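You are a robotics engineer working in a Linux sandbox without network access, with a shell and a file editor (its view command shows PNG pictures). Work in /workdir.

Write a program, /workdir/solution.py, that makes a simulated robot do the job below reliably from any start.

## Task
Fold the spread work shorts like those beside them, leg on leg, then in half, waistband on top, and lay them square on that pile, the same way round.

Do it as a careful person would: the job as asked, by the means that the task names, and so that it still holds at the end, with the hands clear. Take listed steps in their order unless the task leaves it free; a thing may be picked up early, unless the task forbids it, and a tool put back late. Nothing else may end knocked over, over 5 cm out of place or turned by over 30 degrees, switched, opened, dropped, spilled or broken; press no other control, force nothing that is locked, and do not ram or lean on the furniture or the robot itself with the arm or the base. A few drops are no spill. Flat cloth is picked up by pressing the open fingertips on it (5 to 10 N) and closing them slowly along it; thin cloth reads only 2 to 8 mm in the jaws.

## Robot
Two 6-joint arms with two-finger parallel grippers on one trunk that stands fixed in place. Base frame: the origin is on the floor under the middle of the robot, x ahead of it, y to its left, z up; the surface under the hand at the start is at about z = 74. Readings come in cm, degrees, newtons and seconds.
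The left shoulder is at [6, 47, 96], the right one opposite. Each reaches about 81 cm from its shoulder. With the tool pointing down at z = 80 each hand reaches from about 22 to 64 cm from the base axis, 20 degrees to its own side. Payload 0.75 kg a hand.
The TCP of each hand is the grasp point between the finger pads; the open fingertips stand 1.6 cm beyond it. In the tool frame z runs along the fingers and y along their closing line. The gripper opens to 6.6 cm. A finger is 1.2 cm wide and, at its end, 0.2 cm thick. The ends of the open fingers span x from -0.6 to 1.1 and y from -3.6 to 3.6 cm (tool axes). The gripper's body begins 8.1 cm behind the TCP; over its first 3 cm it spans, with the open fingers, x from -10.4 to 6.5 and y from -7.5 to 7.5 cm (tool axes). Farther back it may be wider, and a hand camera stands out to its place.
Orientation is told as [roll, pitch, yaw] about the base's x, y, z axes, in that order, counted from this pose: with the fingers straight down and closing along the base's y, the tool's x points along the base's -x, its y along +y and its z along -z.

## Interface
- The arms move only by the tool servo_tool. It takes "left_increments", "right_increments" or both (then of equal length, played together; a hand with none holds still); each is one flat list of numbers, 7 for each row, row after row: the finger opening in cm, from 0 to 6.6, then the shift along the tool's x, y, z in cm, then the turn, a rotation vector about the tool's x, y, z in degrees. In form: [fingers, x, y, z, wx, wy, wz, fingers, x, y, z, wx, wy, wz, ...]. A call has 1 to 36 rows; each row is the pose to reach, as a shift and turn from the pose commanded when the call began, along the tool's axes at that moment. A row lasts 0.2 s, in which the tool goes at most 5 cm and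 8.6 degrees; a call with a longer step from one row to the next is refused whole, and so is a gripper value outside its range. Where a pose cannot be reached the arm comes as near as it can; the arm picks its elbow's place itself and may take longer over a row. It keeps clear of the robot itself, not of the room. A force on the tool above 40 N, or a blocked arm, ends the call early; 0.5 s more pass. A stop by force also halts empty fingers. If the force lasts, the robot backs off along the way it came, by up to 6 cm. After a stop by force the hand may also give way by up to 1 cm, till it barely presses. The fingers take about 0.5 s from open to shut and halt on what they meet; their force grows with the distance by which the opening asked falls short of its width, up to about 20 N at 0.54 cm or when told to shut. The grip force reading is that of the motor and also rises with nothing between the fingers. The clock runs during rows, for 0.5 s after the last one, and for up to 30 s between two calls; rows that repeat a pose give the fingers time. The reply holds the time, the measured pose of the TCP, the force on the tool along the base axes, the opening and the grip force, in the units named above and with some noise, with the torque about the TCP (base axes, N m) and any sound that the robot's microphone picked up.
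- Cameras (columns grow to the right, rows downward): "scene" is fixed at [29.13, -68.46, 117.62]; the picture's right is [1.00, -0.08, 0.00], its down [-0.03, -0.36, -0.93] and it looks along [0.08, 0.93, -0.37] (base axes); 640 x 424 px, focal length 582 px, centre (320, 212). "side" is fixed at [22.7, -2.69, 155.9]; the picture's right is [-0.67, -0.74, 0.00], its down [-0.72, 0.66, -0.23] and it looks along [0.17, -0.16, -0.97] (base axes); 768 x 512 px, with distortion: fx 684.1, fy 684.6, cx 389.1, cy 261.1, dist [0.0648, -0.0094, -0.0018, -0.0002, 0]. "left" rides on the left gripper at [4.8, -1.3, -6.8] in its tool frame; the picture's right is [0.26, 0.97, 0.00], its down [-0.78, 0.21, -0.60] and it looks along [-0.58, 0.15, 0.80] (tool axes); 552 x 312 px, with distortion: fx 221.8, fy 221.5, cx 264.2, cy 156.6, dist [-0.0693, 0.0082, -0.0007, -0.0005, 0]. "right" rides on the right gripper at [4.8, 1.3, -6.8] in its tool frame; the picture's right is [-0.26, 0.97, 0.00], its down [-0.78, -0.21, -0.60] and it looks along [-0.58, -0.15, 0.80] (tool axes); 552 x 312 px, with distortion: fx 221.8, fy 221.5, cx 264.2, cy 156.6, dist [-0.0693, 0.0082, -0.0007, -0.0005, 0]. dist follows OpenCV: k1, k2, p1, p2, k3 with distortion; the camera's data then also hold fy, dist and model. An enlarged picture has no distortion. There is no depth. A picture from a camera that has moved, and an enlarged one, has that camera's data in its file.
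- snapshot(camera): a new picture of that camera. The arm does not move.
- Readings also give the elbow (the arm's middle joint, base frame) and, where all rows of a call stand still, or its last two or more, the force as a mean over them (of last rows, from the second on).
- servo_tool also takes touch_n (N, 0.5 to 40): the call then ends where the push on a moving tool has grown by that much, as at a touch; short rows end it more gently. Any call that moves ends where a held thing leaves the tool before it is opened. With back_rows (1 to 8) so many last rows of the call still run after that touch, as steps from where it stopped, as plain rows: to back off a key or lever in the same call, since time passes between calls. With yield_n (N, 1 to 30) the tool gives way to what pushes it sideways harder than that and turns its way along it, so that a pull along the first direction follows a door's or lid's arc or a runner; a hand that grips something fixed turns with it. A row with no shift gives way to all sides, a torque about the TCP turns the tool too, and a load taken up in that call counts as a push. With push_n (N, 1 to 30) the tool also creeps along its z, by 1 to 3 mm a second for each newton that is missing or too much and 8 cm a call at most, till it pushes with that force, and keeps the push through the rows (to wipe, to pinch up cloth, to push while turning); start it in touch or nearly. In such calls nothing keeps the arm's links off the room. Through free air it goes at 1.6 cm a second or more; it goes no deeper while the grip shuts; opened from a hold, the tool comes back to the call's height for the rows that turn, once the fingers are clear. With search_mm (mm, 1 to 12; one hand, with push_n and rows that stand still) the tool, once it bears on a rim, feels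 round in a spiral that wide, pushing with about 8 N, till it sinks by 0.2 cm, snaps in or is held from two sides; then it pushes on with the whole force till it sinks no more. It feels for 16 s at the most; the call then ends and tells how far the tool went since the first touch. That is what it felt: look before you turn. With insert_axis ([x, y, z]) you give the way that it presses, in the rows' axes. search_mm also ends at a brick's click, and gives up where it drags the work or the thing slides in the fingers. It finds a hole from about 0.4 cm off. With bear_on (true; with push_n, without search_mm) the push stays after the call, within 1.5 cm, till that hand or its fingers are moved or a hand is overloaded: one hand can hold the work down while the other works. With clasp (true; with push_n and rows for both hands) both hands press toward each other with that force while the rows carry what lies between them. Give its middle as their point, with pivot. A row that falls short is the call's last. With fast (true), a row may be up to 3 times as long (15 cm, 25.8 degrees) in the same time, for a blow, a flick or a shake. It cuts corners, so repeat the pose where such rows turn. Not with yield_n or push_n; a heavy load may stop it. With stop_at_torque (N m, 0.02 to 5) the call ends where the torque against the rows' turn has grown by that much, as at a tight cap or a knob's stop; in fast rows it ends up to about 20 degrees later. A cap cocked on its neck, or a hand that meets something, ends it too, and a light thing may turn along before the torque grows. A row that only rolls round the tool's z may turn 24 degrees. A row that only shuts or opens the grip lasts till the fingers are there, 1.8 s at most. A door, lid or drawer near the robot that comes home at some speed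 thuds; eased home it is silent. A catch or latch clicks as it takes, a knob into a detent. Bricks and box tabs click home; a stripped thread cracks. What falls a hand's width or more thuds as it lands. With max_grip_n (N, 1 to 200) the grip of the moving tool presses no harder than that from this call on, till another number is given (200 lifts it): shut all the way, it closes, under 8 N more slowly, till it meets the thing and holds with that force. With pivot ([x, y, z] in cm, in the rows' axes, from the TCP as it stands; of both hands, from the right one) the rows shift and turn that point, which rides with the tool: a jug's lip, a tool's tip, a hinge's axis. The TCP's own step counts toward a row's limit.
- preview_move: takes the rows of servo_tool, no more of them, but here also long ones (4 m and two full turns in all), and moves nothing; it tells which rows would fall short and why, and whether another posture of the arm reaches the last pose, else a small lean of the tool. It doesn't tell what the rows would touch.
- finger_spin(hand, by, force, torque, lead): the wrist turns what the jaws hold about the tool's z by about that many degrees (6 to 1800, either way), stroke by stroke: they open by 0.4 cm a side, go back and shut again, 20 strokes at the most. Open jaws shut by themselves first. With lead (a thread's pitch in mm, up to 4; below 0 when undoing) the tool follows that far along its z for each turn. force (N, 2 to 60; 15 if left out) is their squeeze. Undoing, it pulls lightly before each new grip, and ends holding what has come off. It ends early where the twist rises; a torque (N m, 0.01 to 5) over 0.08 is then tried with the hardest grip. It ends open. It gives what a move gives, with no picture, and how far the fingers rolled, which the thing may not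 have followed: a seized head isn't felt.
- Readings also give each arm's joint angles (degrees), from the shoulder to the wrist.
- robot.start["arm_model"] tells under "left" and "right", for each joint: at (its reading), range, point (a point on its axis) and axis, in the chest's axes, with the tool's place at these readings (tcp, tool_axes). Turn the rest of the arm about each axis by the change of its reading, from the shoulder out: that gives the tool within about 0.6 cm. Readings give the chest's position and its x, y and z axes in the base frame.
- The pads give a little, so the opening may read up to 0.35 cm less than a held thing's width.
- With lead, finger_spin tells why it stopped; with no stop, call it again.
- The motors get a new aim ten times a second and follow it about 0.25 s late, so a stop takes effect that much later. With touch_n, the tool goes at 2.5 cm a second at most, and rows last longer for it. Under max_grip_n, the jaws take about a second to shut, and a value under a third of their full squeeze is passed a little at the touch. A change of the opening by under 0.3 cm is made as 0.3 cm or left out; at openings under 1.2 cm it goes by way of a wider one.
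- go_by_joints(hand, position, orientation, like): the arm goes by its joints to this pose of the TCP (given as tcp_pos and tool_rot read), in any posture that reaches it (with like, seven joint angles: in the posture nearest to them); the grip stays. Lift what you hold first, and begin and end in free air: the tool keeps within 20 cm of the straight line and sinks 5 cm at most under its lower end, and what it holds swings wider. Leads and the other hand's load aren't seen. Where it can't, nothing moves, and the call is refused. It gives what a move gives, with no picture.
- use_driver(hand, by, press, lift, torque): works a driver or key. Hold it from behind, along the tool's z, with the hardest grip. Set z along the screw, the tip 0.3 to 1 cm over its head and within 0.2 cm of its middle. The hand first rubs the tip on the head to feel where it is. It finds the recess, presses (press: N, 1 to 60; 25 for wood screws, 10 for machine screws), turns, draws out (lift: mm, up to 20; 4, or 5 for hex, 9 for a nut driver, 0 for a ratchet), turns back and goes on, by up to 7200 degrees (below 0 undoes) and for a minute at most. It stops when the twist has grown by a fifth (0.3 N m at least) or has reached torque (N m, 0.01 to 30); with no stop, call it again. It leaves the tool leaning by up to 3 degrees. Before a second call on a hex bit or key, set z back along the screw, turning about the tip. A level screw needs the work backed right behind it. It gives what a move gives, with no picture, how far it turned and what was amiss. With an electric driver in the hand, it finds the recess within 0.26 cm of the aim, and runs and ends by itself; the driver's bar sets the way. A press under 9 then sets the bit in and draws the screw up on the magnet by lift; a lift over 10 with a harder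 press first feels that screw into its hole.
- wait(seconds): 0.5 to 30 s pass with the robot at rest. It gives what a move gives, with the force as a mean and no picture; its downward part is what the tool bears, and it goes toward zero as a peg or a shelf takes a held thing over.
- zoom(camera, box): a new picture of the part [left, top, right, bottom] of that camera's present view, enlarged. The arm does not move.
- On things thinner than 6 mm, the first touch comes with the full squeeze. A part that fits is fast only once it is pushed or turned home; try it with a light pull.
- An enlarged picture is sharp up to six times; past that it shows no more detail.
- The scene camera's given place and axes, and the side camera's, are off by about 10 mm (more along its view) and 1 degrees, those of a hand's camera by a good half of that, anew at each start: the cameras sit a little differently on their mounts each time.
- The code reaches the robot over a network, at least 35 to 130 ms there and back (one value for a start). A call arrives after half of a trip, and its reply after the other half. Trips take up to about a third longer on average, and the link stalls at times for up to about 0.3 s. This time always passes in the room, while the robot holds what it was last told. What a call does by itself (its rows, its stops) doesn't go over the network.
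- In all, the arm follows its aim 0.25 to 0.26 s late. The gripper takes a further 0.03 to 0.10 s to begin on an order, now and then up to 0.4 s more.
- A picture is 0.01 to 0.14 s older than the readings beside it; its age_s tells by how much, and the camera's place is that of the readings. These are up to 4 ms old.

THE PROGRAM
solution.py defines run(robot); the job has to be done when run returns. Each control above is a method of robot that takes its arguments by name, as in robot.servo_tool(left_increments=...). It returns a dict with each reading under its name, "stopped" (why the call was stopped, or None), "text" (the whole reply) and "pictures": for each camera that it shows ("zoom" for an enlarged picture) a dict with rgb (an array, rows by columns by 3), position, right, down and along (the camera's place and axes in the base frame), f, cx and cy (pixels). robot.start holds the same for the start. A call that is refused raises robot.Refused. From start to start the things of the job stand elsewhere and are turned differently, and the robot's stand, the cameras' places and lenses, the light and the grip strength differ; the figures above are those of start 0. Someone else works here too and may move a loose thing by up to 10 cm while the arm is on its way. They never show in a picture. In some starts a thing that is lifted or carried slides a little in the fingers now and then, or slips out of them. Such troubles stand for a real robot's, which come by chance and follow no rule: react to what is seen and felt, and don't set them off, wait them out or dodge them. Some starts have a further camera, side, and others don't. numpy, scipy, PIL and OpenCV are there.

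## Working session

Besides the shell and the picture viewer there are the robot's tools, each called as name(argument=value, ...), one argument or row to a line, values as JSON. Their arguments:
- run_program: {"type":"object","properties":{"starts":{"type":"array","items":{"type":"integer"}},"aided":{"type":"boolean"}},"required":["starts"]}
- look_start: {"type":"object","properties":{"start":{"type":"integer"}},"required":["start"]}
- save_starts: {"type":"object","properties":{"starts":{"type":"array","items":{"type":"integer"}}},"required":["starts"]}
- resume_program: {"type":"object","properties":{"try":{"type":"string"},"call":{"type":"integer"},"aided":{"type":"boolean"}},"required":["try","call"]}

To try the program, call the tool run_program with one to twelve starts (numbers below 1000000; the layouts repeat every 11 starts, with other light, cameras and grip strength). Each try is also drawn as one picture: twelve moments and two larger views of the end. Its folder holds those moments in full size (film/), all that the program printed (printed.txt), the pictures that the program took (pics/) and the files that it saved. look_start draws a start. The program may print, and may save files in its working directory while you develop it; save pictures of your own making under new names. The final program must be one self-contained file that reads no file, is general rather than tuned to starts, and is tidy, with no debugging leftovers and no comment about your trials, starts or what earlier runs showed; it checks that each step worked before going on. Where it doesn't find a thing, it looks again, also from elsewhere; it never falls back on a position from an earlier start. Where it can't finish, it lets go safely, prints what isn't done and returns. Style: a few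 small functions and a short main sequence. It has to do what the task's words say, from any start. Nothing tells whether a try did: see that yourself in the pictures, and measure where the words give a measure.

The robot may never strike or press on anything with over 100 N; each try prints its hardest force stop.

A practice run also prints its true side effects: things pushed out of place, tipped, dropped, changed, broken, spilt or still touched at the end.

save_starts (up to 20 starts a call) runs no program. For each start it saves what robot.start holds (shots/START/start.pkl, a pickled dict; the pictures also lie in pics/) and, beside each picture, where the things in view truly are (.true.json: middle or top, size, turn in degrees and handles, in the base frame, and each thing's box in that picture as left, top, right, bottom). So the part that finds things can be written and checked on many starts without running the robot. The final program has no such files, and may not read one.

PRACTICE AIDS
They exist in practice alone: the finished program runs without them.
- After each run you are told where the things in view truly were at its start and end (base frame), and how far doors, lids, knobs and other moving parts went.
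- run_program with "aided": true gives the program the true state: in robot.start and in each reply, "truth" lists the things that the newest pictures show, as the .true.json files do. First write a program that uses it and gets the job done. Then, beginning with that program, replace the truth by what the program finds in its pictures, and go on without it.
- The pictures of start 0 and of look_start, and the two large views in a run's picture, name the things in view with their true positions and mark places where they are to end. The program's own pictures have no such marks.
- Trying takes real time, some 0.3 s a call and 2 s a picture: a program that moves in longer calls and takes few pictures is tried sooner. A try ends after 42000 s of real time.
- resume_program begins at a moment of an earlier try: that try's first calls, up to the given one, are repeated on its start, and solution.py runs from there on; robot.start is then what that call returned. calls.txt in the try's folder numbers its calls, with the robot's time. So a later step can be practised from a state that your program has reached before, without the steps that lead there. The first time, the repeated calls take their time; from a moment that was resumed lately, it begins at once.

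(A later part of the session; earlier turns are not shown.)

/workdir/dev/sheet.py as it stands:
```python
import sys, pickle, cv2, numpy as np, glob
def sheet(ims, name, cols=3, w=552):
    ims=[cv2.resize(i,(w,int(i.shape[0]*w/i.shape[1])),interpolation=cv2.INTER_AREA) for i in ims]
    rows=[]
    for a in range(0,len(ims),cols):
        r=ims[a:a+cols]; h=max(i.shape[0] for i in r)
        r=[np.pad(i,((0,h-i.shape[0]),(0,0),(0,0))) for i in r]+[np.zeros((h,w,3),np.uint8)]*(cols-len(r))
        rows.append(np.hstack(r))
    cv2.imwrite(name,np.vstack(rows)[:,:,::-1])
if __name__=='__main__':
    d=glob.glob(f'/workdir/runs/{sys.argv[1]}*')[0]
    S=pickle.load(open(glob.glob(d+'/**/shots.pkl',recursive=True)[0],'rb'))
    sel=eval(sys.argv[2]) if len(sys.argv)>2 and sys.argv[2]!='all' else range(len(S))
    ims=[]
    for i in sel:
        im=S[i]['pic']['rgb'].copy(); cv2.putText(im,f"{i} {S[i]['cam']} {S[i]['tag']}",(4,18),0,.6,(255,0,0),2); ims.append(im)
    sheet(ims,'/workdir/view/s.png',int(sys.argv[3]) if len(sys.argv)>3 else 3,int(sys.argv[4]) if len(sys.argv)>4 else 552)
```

```bash
cd /workdir && ls runs | tail -30 && cat dev/tv.py dev/raw.py dev/tops.py dev/mock2.py && ls runs/015_start7 && cat runs/015_start7/log.txt
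```

```text
011_start51
011_start62
011_start7
011_start84
012_start7
013_start7
014_start0
014_start1
014_start10
014_start11
014_start2
014_start3
014_start4
014_start5
014_start6
014_start7
014_start8
014_start9
015_start1
015_start10
015_start18
015_start2
015_start29
015_start3
015_start4
015_start5
015_start51
015_start6
015_start7
015_start8
# tv.py cols x0,x1,y0,y1 scale z cam tags run ... : calibrated top views from hand cameras
import sys,pickle,glob; sys.path.insert(0,'/workdir/dev')
exec(open('/workdir/dev/p_geo.py').read()+open('/workdir/dev/p_vis.py').read())
from sheet import sheet
def rd(st,h):
    R=Rotation.from_euler('xyz',st[h+'_tool_rot'],degrees=True).as_matrix()@DOWN
    return st[h+'_tcp_pos']+1.6*R[:,2],R
def load(n): return pickle.load(open(glob.glob(f'/workdir/runs/{n}/shots.pkl')[0],'rb'))
def view(q): return View(q['cam'],q['pic'],rd(q['state'],q['cam']),q['errors'])
def topview(v,F,box,s,z):
    x0,x1,y0,y1=box; X,Y=np.meshgrid(np.arange(x1,x0,-1/s),np.arange(y1,y0,-1/s),indexing='ij')
    p=v.pixels(F(X+1j*Y).ravel(),z).reshape(X.shape)
    return cv2.remap(v.picture['rgb'],np.float32(p.real),np.float32(p.imag),cv2.INTER_LINEAR),lambda p:(int((y1-F.own(p).imag)*s),int((x1-F.own(p).real)*s))
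def shorts(q):
    T=[t for t in q['truth'] or [] if 'own_corners' in t]
    return T[0] if T else None
if __name__=='__main__':
    cols=int(sys.argv[1]); box=eval(sys.argv[2]); s=float(sys.argv[3]); z=float(sys.argv[4]); ims=[]
    for r in sys.argv[7:]:
        for q in load(r):
            if q['cam'] in sys.argv[5] and q['tag'] in sys.argv[6].split(',') and not q['zoom']:
                im,f=topview(view(q),Frame(0,0),box,s,z); T=shorts(q)
                for c in (T['own_corners']+[T['neck']] if T else []): cv2.circle(im,f(complex(*c[:2])),2,(255,0,0),-1)
                cv2.putText(im,f"{r[4:]} {q['tag']}",(4,14),0,.5,(255,0,0),1); ims.append(im)
    sheet(ims,'/workdir/view/s.png',cols,ims[0].shape[1])
# raw.py cols w cam tags pick run ... : raw pictures (pick: python index expr on the matches; cam 'zoom' for zooms)
import sys; sys.path.insert(0,'/workdir/dev')
from tv import *
ims=[]
for r in sys.argv[6:]:
    Q=[q for q in load(r) if ('zoom' if q['zoom'] else q['cam']) in sys.argv[3].split(',') and q['tag'] in sys.argv[4].split(',')]
    for q in eval('Q'+sys.argv[5]):
        im=q['pic']['rgb'].copy(); cv2.putText(im,f"{r[4:]} {q['tag']} #{q['call']}",(4,22),0,im.shape[1]/800,(255,0,0),2); ims.append(im)
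sheet(ims,'/workdir/view/s.png',int(sys.argv[1]),int(sys.argv[2]))
# tops.py cols x0,x1,y0,y1 scale run:[idx] ... : rectified shots with truth
import sys,numpy as np,cv2
sys.path.insert(0,'/workdir/dev')
from geo import *; from sheet import sheet
cols=int(sys.argv[1]); x0,x1,y0,y1=eval(sys.argv[2]); s=float(sys.argv[3]); ims=[]
for a in sys.argv[4:]:
    r,_,sel=a.partition(':'); S=load(r)
    for i in (eval(sel) if sel[0]=='[' else [i for i,q in enumerate(S) if q['cam']=='side' and q['tag'] in sel.split(',')]):
        if i>=len(S): continue
        im,f=top(S[i]['pic'],75,(x0,x1),(y0,y1),s); draw_truth(im,f,S[i]['truth'])
        cv2.putText(im,f"{r} {i} {S[i]['tag']}",(20,14),0,.5,(255,0,0),1); ims.append(im)
sheet(ims,'/workdir/view/s.png',cols,ims[0].shape[1])
import sys, pickle, json, glob, os, numpy as np
from scipy.spatial.transform import Rotation as Rot
D=np.diag([-1.,1,-1])
PILES={0:(43.8,-64.2,1),5:(49,-46,0),1:(55.5,-39.8,15),2:(49.2,-42.6,-15),3:(41.8,-58.3,12),4:(52,-43.3,1),6:(41.3,-52.9,4),7:(49.8,-45.9,-19),8:(43.8,-64.2,1),9:(43.6,-47.4,-7),10:(40.9,-44.2,-9)}
class Robot:
    class Refused(Exception): pass
    def __init__(s,i):
        s.start=pickle.load(open(f'/workdir/shots/{i}/start.pkl','rb')); s.st=dict(s.start); s.st['text']=''
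        s.truth=[t for f in glob.glob(f'/workdir/shots/{i}/pics/*.true.json') for t in json.load(open(f))['things']]; s.start['truth']=s.truth; s.n=0; s.bad=[]
        s.P={h:(np.array(s.st[h+'_tcp_pos'])+[0,0,.5],Rot.from_euler('z',s.st[h+'_tool_rot'][2],degrees=True).as_matrix()@D) for h in('left','right')}
        x,y,a=PILES[i%11]; s.truth=[t for t in s.truth if 'own_corners' in t][:1]+[dict(centre=[x,y,76.4],yaw=a-90)]; s.trace=[]
    def servo_tool(s,**k):
        s.st=dict(s.st); s.n+=1; g=s.g
        for h in('left','right'):
            if h+'_increments' not in k: continue
            rows=np.reshape(k[h+'_increments'],(-1,7)); p0,R0=s.P[h]; p,R=p0,R0; assert len(rows)<=36; worst=[9,0,0]
            for r in rows:
                q,Q=p0+R0@r[1:4],R0@Rot.from_rotvec(r[4:],degrees=True).as_matrix()
                assert np.linalg.norm(q-p)<=5 and np.degrees(Rot.from_matrix(Q@R.T).magnitude())<=8.6 and 0<=r[0]<=6.6,(s.n,r)
                p,R=q,Q; tip=p+1.6*R[:,2]; T=g['joint_twists'](h,tip,R); fore=T[:3,3]; j5=np.degrees(np.arccos(fore@R[:,2]))
                j6=np.degrees(np.arctan2(np.cross(T[:3,4],R[:,1])@R[:,2],T[:3,4]@R[:,1]))
                worst=[min(worst[0],g['slack'](h,tip,R)),max(worst[1],j5),max(worst[2],abs(j6))]
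            if worst[0]<.2 or worst[1]>120 or worst[2]>165: s.bad.append((s.n,s.spy.tag,h,np.round(worst,1).tolist(),np.round(tip).tolist()))
            s.P[h]=p,R; tip,R=g['sagged'](h,(p+1.6*R[:,2],R),1)
            if 'push_n' in k:
                dz=(tip[2]-74.2)/-R[2,2]; tip=tip+R[:,2]*dz; s.P[h]=(p+R[:,2]*(dz+1.2),s.P[h][1])
            s.st[h+'_tcp_pos']=list(tip-1.6*R[:,2]); s.st[h+'_tool_rot']=list(Rot.from_matrix(R@D).as_euler('xyz',degrees=True)); s.st[h+'_finger_gap']=max(.7,rows[-1,0])
        s.st['t']+=.5+.2*len(rows); return s.st
    def snapshot(s,camera):
        tag=getattr(s,'spy',None) and s.spy.tag
        if tag in STATES: s.truth[0]=dict(own_corners=STATES[tag][:4],neck=STATES[tag][4],centre=[0,0,0],corners=STATES[tag][:4],top_z=0)
        if tag and tag.startswith(('drag','arr')): return dict(pictures=s.start['pictures'],truth=[])
        if tag in('end','ironed'):
            x,y=s.truth[1]['centre'][:2]; s.truth[0]=dict(own_corners=[[x+13,y-3,0]]*4,neck=[x,y,0],corners=[[0,0,0]]*4,top_z=0)
        return dict(pictures=s.start['pictures'],truth=s.truth)
    def zoom(s,camera,box): return dict(pictures=dict(zoom=s.start['pictures'][camera]),truth=s.truth)
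STATES={'shifted':[[22.5,59,0],[22.5,-4.4,0],[70.5,7.6,0],[70.5,47,0],[70.5,27.3,0]],'first':[[47,50,0],[22.5,-4.4,0],[70.5,7.6,0],[70,8,0],[70.5,26,0]],
 'laid':[[51,-14.6,0],[51,-14.6,0],[61.6,-2.8,0],[61.6,-2.8,0],[61.5,15,0]]}
os.makedirs('/tmp/mock',exist_ok=True); os.chdir('/tmp/mock')
for i in sys.argv[1:]:
    r=Robot(int(i)); g=r.g={}; exec(compile(open('/workdir/solution.py').read(),'solution.py','exec'),g)
    C=np.array(r.truth[0]['own_corners']); g['calibrate']=lambda *a:(g['Frame'](complex(*(C[0]+C[1])[:2]/2),0.),1.)
    Spy=g['Spy']
    def mk(robot): r.spy=Spy(robot); return r.spy
    g['Spy']=mk; g['run'](r)
    print(i,'t',round(r.st['t']),'calls',r.n,r.bad)
calls.txt
film
film.png
log.txt
pics
printed.txt
shots.pkl
solution.py
start 7
variants 0 0 10
  #4 t=2.4 (2.4) n=8 L [ 30.2  26.2 111.4] rot=[  1  -6 -58] F=[ 0  0 -6] gap=6.6 n=8 R [ 30.  -25.9 112. ] rot=[-2 -7 59] F=[5 6 6] gap=6.6  
  #7 t=4.7 (2.3) n=8 L [ 48.   39.6 104.6] rot=[   6  -20 -116] F=[-10   0  -4] gap=6.6 n=8 R [ 47.8 -40.4 103.9] rot=[ -5 -20 115] F=[-11   1  -5] gap=6.6  
  #10 t=7.8 (3.1) n=12 L [27.7 20.5 92.3] rot=[  6 -22 -26] F=[-3  7 -1] gap=6.6 n=12 R [ 27.8 -20.5  92. ] rot=[ -6 -22  26] F=[-3 -7 -1] gap=6.6  
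  #13 t=10.9 (3.1) n=12 L [54.2 23.4 97. ] rot=[   4  -17 -114] F=[-14   4  -2] gap=6.6 n=12 R [ 54.3 -23.4  96.9] rot=[ -4 -17 114] F=[-15  -4  -4] gap=6.6  
  #16 t=13.3 (2.4) n=7 L [36.1 44.3 95.7] rot=[  6 -23 -70] F=[7 0 2] gap=6.6 n=7 R [ 36.  -44.4  95.9] rot=[ -6 -23  70] F=[8 0 1] gap=6.6  
calib Frame(origin=(23.054575783383704+7.145260462692958j), angle=np.float64(0.10862540096986281)) 1.0 Frame(origin=np.complex128(22.5+7.000000000000002j), angle=np.float64(-0.17923543049628282)) {'left': array([-0.1, -0. , -0.3,  0.8, -0. ,  1.8,  0.2,  0. ,  0.1,  0.1, -0.2, -0.6]), 'right': array([ 0.1,  0.2, -0.2,  0.8, -1.6, -0.1,  0.1, -0.1, -0. , -0.2, -0.1, -0. ])}
  #19 t=15.7 (2.4) n=7 L [46.4 25.6 86. ] rot=[ -1   0 -58] F=[-8  5  0] gap=6.6 n=7 R [ 25.9 -51.7 107.4] rot=[-1 -5 20] F=[-1  0 -4] gap=6.6  
pile {'name': 'folded blue shorts', 'centre': [49.8, -45.9, 76.4], 'size': [31.7, 27.8, 1.6], 'yaw': -109.0, 'tilt': 0, 'foot_top_z': [75.6, 77.2]}
  #21 t=17.3 (1.6) n=5 R [ 42.2 -43.5 106.5] rot=[-1  6 -6] F=[-9 -2 -5] gap=6.6  
  #23 t=18.9 (1.6) n=5 L [47.  25.1 76.7] rot=[  0   0 -57] F=[2 0 2] gap=6.6  
  #24 t=19.7 (0.8) n=1 L [46.4 25.2 75.3] rot=[  0   0 -57] F=[-2  2  2] gap=6.6  
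  #25 t=23.0 (3.3) n=14 L [45.8 45.2 74.3] rot=[  0  -1 -58] F=[ 7 -6  9] gap=6.6 push 
  #26 t=26.8 (3.8) n=16 L [42.9 43.2 99.6] rot=[ -1  -3 -36] F=[ 0  1 -4] gap=6.6 n=16 R [ 42.2 -20.  104. ] rot=[ -3 -15  94] F=[-8 -4 -4] gap=6.6  
shifted {'centre': [45.3, 26.7, 74.2], 'corners': [[21.4, -4.7, 74.5], [68.7, 6.4, 74.5], [69.7, 45.9, 75.0], [21.8, 58.1, 74.2]], 'top_z': 75.7, 'own_corners': [[21.8, 58.1, 74.2], [21.4, -4.7, 74.5], [68.7, 6.4, 74.5], [69.7, 45.9, 75.0]], 'lies_open': 1.0, 'neck': [69.3, 26.3, 74.2]}
  #30 t=30.0 (3.2) n=11 L [68.2 42.4 77.6] rot=[ -1 -14 -35] F=[-8  1  2] gap=4.5  
  #31 t=30.7 (0.7) n=1 L [67.9 43.  75.6] rot=[ -1 -14 -35] F=[ 3 -1  3] gap=4.5  
  #32 t=34.1 (3.4) n=14 L [67.4 42.8 74.7] rot=[  0 -15 -34] F=[12  2  9] gap=0.57 push 
nipped {'centre': [45.9, 27.1, 74.2], 'corners': [[21.7, -4.1, 74.5], [69.7, 7.3, 74.6], [68.5, 44.0, 74.1], [22.4, 58.2, 74.4]], 'top_z': 75.3, 'own_corners': [[22.4, 58.2, 74.4], [21.7, -4.1, 74.5], [69.7, 7.3, 74.6], [68.1, 44.4, 74.9]], 'lies_open': 0.99, 'neck': [69.8, 27.0, 74.2]}
  #34 t=38.1 (4.0) n=17 L [65.7 11.6 77.6] rot=[ -4 -32 -25] F=[3 0 2] gap=0.27  
goal [67.2 12.7 77.3]
  #35 t=38.9 (0.8) n=1 L [66.7 12.  77.3] rot=[ -4 -35 -25] F=[2 0 3] gap=0.27  
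  #36 t=39.9 (1.0) n=1 L [67.  12.7 76.9] rot=[ -3 -34 -25] F=[-7  4  4] gap=0.27  
waist over {'centre': [48.2, 20.7, 74.6], 'corners': [[21.7, -4.1, 74.4], [69.7, 7.2, 74.5], [70.0, 28.1, 75.3], [32.0, 41.1, 74.2]], 'top_z': 78.0, 'own_corners': [[44.7, 53.1, 75.2], [21.7, -4.1, 74.4], [69.7, 7.2, 74.5], [68.1, 13.6, 75.3]], 'lies_open': 0.75, 'neck': [70.0, 26.6, 74.2]}
  #39 t=43.6 (3.7) n=15 L [35.7 40.1 99.6] rot=[ -1  -2 -12] F=[ 6 -3  2] gap=6.57  
first {'centre': [48.1, 20.7, 74.6], 'corners': [[21.7, -4.1, 74.4], [69.7, 7.2, 74.5], [69.9, 28.1, 75.3], [32.0, 41.1, 74.2]], 'top_z': 77.8, 'own_corners': [[44.7, 53.1, 75.2], [21.7, -4.1, 74.4], [69.7, 7.2, 74.5], [67.9, 12.9, 76.0]], 'lies_open': 0.75, 'neck': [70.0, 26.6, 74.2]}
  #43 t=46.4 (2.8) n=9 L [43.7 49.3 76.6] rot=[ 0  0 -7] F=[-3 -1  2] gap=4.47  
  #44 t=47.1 (0.7) n=1 L [44.  49.2 75.3] rot=[-1  1 -8] F=[-7 -1  3] gap=4.47  
  #45 t=50.5 (3.4) n=14 L [45.1 48.1 74.4] rot=[ 0 -2 -7] F=[ 5  4 11] gap=0.6 push 
nipped {'centre': [48.2, 21.0, 74.6], 'corners': [[21.7, -4.1, 74.4], [69.7, 7.2, 74.5], [70.0, 28.2, 75.1], [30.7, 40.0, 74.2]], 'top_z': 77.8, 'own_corners': [[44.8, 49.9, 74.6], [21.7, -4.1, 74.4], [69.7, 7.2, 74.5], [67.5, 13.0, 75.9]], 'lies_open': 0.74, 'neck': [70.0, 26.6, 74.2]}
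  #47 t=55.9 (5.4) n=24 L [25.1  1.1 78.5] rot=[  0   2 -13] F=[-3 11  1] gap=0.33  
goal [25.9  1.4 76.8]
  #48 t=56.7 (0.8) n=1 L [25.7  0.7 77.2] rot=[ -1   0 -13] F=[ 1 -1  3] gap=0.33  
  #49 t=57.5 (0.8) n=1 L [25.6  1.2 76.7] rot=[  0   0 -13] F=[ 2 -2  3] gap=0.33  
hem over {'centre': [45.0, 13.3, 74.9], 'corners': [[21.7, -4.1, 74.4], [69.7, 7.3, 74.5], [69.4, 25.2, 76.0], [22.2, 24.2, 74.2]], 'top_z': 79.1, 'own_corners': [[25.7, 3.3, 76.1], [21.7, -4.1, 74.4], [69.7, 7.3, 74.5], [66.2, 10.0, 76.6]], 'lies_open': 0.5, 'neck': [69.1, 25.3, 77.1]}
  #52 t=62.2 (4.7) n=20 L [ 36.3  30.2 101.5] rot=[  1  -8 -63] F=[ 7 -4  3] gap=6.57  
leg on leg {'centre': [45.0, 13.1, 74.8], 'corners': [[21.7, -4.2, 74.2], [69.7, 7.3, 74.4], [69.4, 25.2, 76.0], [22.2, 24.2, 74.2]], 'top_z': 78.7, 'own_corners': [[23.1, -3.1, 76.9], [21.7, -4.2, 74.2], [69.7, 7.3, 74.4], [66.0, 9.7, 76.6]], 'lies_open': 0.5, 'neck': [69.1, 25.3, 77.0]}
  #57 t=64.4 (2.2) n=7 L [41.8 23.8 88.2] rot=[ -2 -25 -88] F=[-8  2  1] gap=6.57 n=7 R [42.1  1.7 87.9] rot=[  1 -11  90] F=[-12 -16  -3] gap=6.6  
  #58 t=66.0 (1.6) n=5 L [43.  23.3 77.1] rot=[ -1 -26 -88] F=[ 2 -1  3] gap=6.57 n=5 R [42.8  1.9 77. ] rot=[ 0 -9 89] F=[ 0 -1  3] gap=6.6  
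  #59 t=66.7 (0.7) n=1 L [42.5 23.7 75.8] rot=[ -1 -25 -88] F=[ 1 -2  4] gap=6.57 n=1 R [42.3  1.7 75.8] rot=[ 0 -8 90] F=[3 2 2] gap=6.6  
  #60 t=71.7 (5.0) n=14 L [43.2 23.8 74.9] rot=[ -1 -26 -87] F=[-2  2 14] gap=0.99 n=14 R [42.4  2.6 74.1] rot=[-1 -9 91] F=[ -6 -10  13] gap=0.48 push 
fold nipped {'centre': [45.1, 13.4, 74.8], 'corners': [[25.3, -4.5, 74.3], [67.8, 7.6, 74.5], [66.7, 26.8, 75.9], [23.8, 23.9, 74.2]], 'top_z': 79.4, 'own_corners': [[25.8, -2.6, 76.9], [25.3, -4.5, 74.3], [67.8, 7.6, 74.5], [63.9, 9.6, 77.1]], 'lies_open': 0.44, 'neck': [66.7, 26.8, 75.9]}
  #62 t=73.2 (1.5) n=4 L [43.8 24.  80.4] rot=[ 18 -12 -91] F=[-1 -1 -6] gap=0.69 n=4 R [43.7  0.7 78.9] rot=[-4 -4 91] F=[ 0  2 -6] gap=0.45  
  #63 t=74.5 (1.3) n=4 L [49.6 23.8 90.7] rot=[ 21 -12 -90] F=[ 1 -2 -6] gap=0.69 n=4 R [49.6  0.9 90.6] rot=[-14 -14  91] F=[-1  2 -7] gap=0.45  
  #64 t=75.9 (1.4) n=4 L [ 55.1  23.5 104.7] rot=[ 22 -12 -91] F=[-12   3  -6] gap=0.69 n=4 R [ 55.1   1.2 103.9] rot=[-34 -28  98] F=[ 7 10 -1] gap=0.45  
lifted {'centre': [56.1, 12.4, 94.6], 'corners': [[52.3, -1.4, 95.0], [58.1, -2.4, 87.0], [61.7, 24.5, 82.0], [54.3, 25.9, 105.4]], 'top_z': 107.1, 'own_corners': [[54.5, -1.7, 86.1], [55.7, -4.1, 86.5], [58.5, 6.8, 79.2], [62.2, 7.3, 83.4]], 'lies_open': 0.12, 'neck': [59.9, 25.4, 81.4]}
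  #67 t=77.6 (1.7) n=5 L [ 62.6  14.  103. ] rot=[ 29 -17 -93] F=[-18  10  -8] gap=0.69 n=5 R [ 62.3  -8.6 103.4] rot=[-36 -21  97] F=[14 10  0] gap=0.45  
  #68 t=81.8 (4.2) n=18 L [35.2 14.2 77.3] rot=[ 17 -20 -90] F=[ 6 -6 -4] gap=0.69 n=18 R [35.1 -9.1 78.2] rot=[-7 -7 91] F=[ 6 10 -5] gap=0.45  
  #69 t=84.7 (2.9) n=11 L [ 39.9  22.1 101.8] rot=[  2 -13 -80] F=[-7  3 -4] gap=6.6  
laid {'centre': [43.2, 2.5, 75.4], 'corners': [[48.6, -16.0, 74.1], [58.2, 15.6, 74.8], [33.2, 16.5, 77.2], [33.9, -13.2, 77.2]], 'top_z': 81.3, 'own_corners': [[46.8, -13.4, 74.2], [48.6, -16.0, 74.1], [57.3, -4.8, 74.3], [57.4, -0.9, 77.2]], 'lies_open': 0.3, 'neck': [58.0, 15.0, 74.2]}
packet -1.7 neck (22.8+25.2j) corners [12.6-3.6j 14.5-6.1j 22.8+5.4j 22.7+9.3j]
centre (10.9+10j) goal (37.1-51.6j) Frame(origin=np.complex128(50.62000602656666-45.61691401399264j), angle=np.float64(-18.712139168533852))
Q (74.9-49.9j) 0.0 0.0
  #74 t=90.5 (5.8) n=23 L [ 39.    4.2 113. ] rot=[  3 -19 -88] F=[ 0  0 -1] gap=6.6 n=23 R [ 75.  -49.4  81.3] rot=[ -8  26 159] F=[-17   2   0] gap=0.45  
predicted 71.1 to (74.9-49.9j)
drag Q {'centre': [66.9, -36.4, 77.0], 'corners': [[77.0, -50.6, 82.6], [86.4, -38.8, 74.1], [60.4, -18.0, 74.8], [50.6, -40.3, 79.3]], 'top_z': 84.1, 'own_corners': [[79.8, -37.2, 74.1], [86.4, -38.8, 74.1], [79.1, -26.0, 74.3], [75.5, -25.2, 77.2]], 'lies_open': 0.29, 'neck': [60.7, -18.5, 74.2]}
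CHECK (75-49.4j) angle 65.6 guess 71.1 dist 34.1 waist 68.1
M (61.6-47.9j) off -2.3 miss -0.2
  #79 t=92.8 (2.3) n=7 R [ 61.7 -49.   80.2] rot=[ -7   6 123] F=[16 -1 -3] gap=0.45  
predicted 33.6 to (61.6-47.9j)
drag M {'centre': [64.6, -37.4, 77.1], 'corners': [[63.9, -53.0, 78.7], [79.9, -33.1, 74.4], [65.8, -18.4, 74.9], [49.2, -36.8, 78.1]], 'top_z': 83.0, 'own_corners': [[74.9, -44.7, 74.1], [77.7, -50.0, 74.1], [79.9, -33.1, 74.4], [77.1, -30.2, 76.9]], 'lies_open': 0.26, 'neck': [65.9, -18.9, 74.2]}
CHECK (61.7-49j) angle 33.0 guess 33.6 dist 30.8 waist 44.9
M (49.3-49.3j) off -1.0 miss -0.1
  #84 t=94.6 (1.8) n=5 R [ 49.2 -48.5  81.2] rot=[-8  1 90] F=[10 -1 -4] gap=0.42  
predicted -1.2 to (49.3-49.3j)
drag M {'centre': [60.2, -38.8, 77.7], 'corners': [[62.0, -57.0, 74.2], [75.7, -27.4, 74.7], [50.2, -25.8, 76.3], [48.7, -52.7, 80.1]], 'top_z': 83.7, 'own_corners': [[63.4, -51.3, 74.9], [62.0, -57.0, 74.2], [72.9, -47.4, 74.2], [73.1, -44.3, 77.3]], 'lies_open': 0.28, 'neck': [75.4, -28.0, 74.1]}
CHECK (49.2-48.5j) angle -10.1 guess -1.2 dist 34.0 waist -7.1
M (42-45.3j) off -4.8 miss -0.0
  #89 t=96.5 (1.9) n=5 R [ 41.9 -45.7  81.2] rot=[-8 -4 62] F=[ 9 -1 -4] gap=0.39  
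predicted -29.1 to (42-45.3j)
drag M {'centre': [55.8, -39.6, 78.0], 'corners': [[52.3, -58.8, 77.4], [74.2, -34.3, 75.6], [50.8, -24.2, 75.0], [39.7, -48.6, 80.9]], 'top_z': 83.7, 'own_corners': [[56.2, -53.4, 77.3], [52.3, -58.8, 77.4], [64.9, -51.9, 74.5], [66.5, -49.1, 78.6]], 'lies_open': 0.29, 'neck': [73.5, -34.2, 74.1]}
CHECK (41.9-45.7j) angle -27.8 guess -29.1 dist 34.5 waist -25.6
  #94 t=97.9 (1.4) n=3 R [ 37.1 -51.1  80.1] rot=[-9 -1 72] F=[ 9  0 -5] gap=0.42  
predicted -18.4 to (37.1-51.6j)
  #95 t=98.7 (0.8) n=1 R [ 37.2 -51.6  80. ] rot=[-9 -1 72] F=[2 2 3] gap=0.39  
  #96 t=99.4 (0.7) n=1 R [ 36.9 -51.7  79.4] rot=[-8 -1 72] F=[-2  3  3] gap=0.42  
arrived {'centre': [50.0, -43.0, 78.3], 'corners': [[49.8, -62.2, 77.4], [68.2, -35.0, 78.8], [44.0, -27.0, 78.5], [35.2, -54.8, 79.1]], 'top_z': 82.3, 'own_corners': [[52.6, -56.3, 77.3], [49.8, -62.2, 77.4], [62.1, -54.1, 77.2], [61.7, -50.7, 80.4]], 'lies_open': 0.3, 'neck': [68.0, -35.1, 78.0]}
CHECK (36.9-51.7j) angle -19.9 guess -18.4 dist 36.1 waist -17.0
  #101 t=104.1 (4.7) n=16 R [ 42.6 -43.4 105.4] rot=[ 0  7 -5] F=[-9 -1 -5] gap=6.6  
end {'centre': [50.0, -43.0, 78.3], 'corners': [[49.8, -62.3, 77.3], [68.1, -35.0, 78.8], [43.9, -27.0, 78.4], [34.9, -54.5, 78.8]], 'top_z': 82.0, 'own_corners': [[52.5, -56.3, 77.3], [49.8, -62.3, 77.3], [62.1, -54.1, 77.3], [61.6, -50.7, 80.4]], 'lies_open': 0.31, 'neck': [67.9, -35.1, 77.9]}
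CHECK (42.6-43.4j) angle -29.4 guess -18.4 dist 27.4 waist -16.7
end {'centre': [50.0, -43.0, 78.3], 'corners': [[49.8, -62.3, 77.3], [68.1, -35.0, 78.8], [43.9, -27.0, 78.4], [34.9, -54.5, 78.8]], 'top_z': 82.0, 'own_corners': [[52.5, -56.3, 77.3], [49.8, -62.3, 77.3], [62.1, -54.1, 77.3], [61.6, -50.7, 80.4]], 'lies_open': 0.31, 'neck': [67.9, -35.1, 77.9]}
RESULT [ 5.9 -9.j   5.3-15.5j 14.3 -3.7j 12.7 -0.7j 13.6+16.1j] rect [  5.3-15.5j  13.8+16.3j -11.7+15.9j -11.3-13.j ] top 82.0
  #107 t=107.4 (3.3) n=10 R [ 63.3 -45.7  81.2] rot=[ -1   1 -18] F=[3 0 3] gap=1.98  
  #108 t=108.2 (0.8) n=1 R [ 62.9 -46.4  79.8] rot=[ -2   1 -19] F=[3 0 3] gap=1.98  
  #109 t=111.0 (2.8) n=11 R [ 60.1 -53.8  77.7] rot=[  0   1 -17] F=[13  4  6] gap=1.95 push 
  #110 t=113.5 (2.5) n=10 R [ 42.4 -44.3 106.4] rot=[-1  7 -6] F=[10  0  4] gap=6.6  
ironed {'centre': [50.0, -45.1, 78.3], 'corners': [[49.7, -62.4, 77.3], [68.7, -42.3, 77.6], [45.5, -29.1, 80.7], [33.0, -52.3, 79.2]], 'top_z': 82.1, 'own_corners': [[52.5, -56.3, 77.3], [49.7, -62.4, 77.3], [59.8, -57.9, 75.8], [58.2, -58.5, 79.5]], 'lies_open': 0.3, 'neck': [68.5, -42.6, 78.6]}
CHECK (42.4-44.3j) angle -43.4 guess -18.4 dist 27.0 waist -29.3
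ironed {'centre': [50.0, -45.1, 78.3], 'corners': [[49.7, -62.4, 77.3], [68.7, -42.3, 77.6], [45.5, -29.1, 80.7], [33.0, -52.3, 79.2]], 'top_z': 82.1, 'own_corners': [[52.5, -56.3, 77.3], [49.7, -62.4, 77.3], [59.8, -57.9, 75.8], [58.2, -58.5, 79.5]], 'lies_open': 0.3, 'neck': [68.5, -42.6, 78.6]}
RESULT [ 5.9 -9.j   5.3-15.6j 13.4 -8.1j 12.  -9.2j 16.6 +9.2j] rect [  5.3-15.6j  16.7 +9.6j  -9.5+14.5j -13.8-11.5j] top 82.1
```

View /workdir/runs/015_start7/film.png

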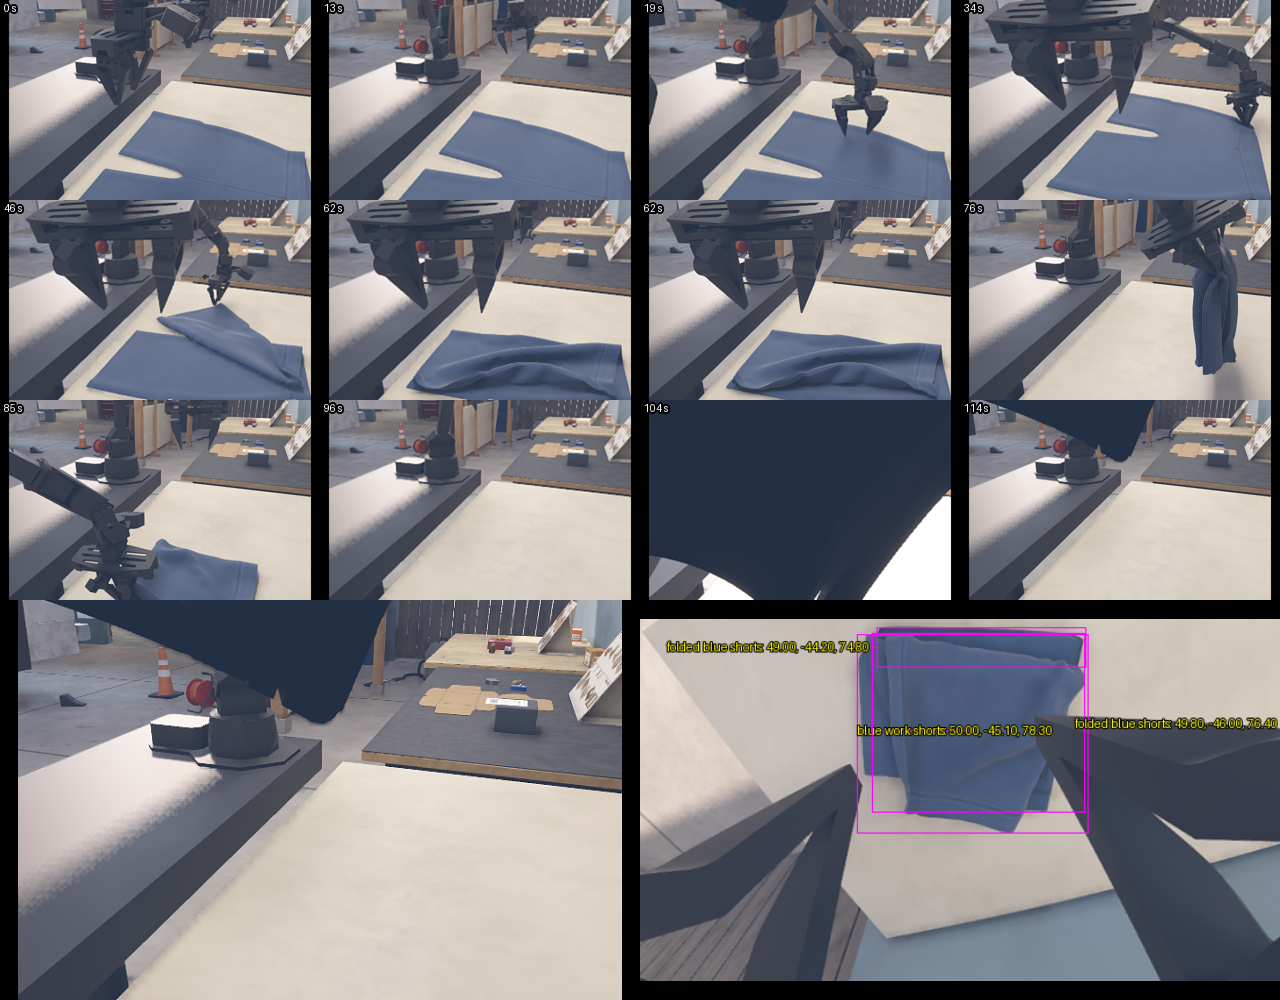

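View /workdir/start0/pics/000_scene.png

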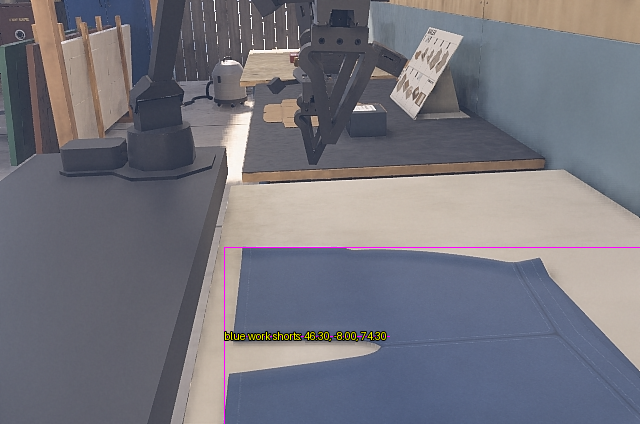

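```bash
cd /workdir && python3 dev/raw.py 3 552 right end "[-1:]" 015_start7 015_start18 015_start3 015_start6 015_start8 015_start29 015_start51 015_start2 015_start4 015_start10 015_start5
```

```text
(no output)
```

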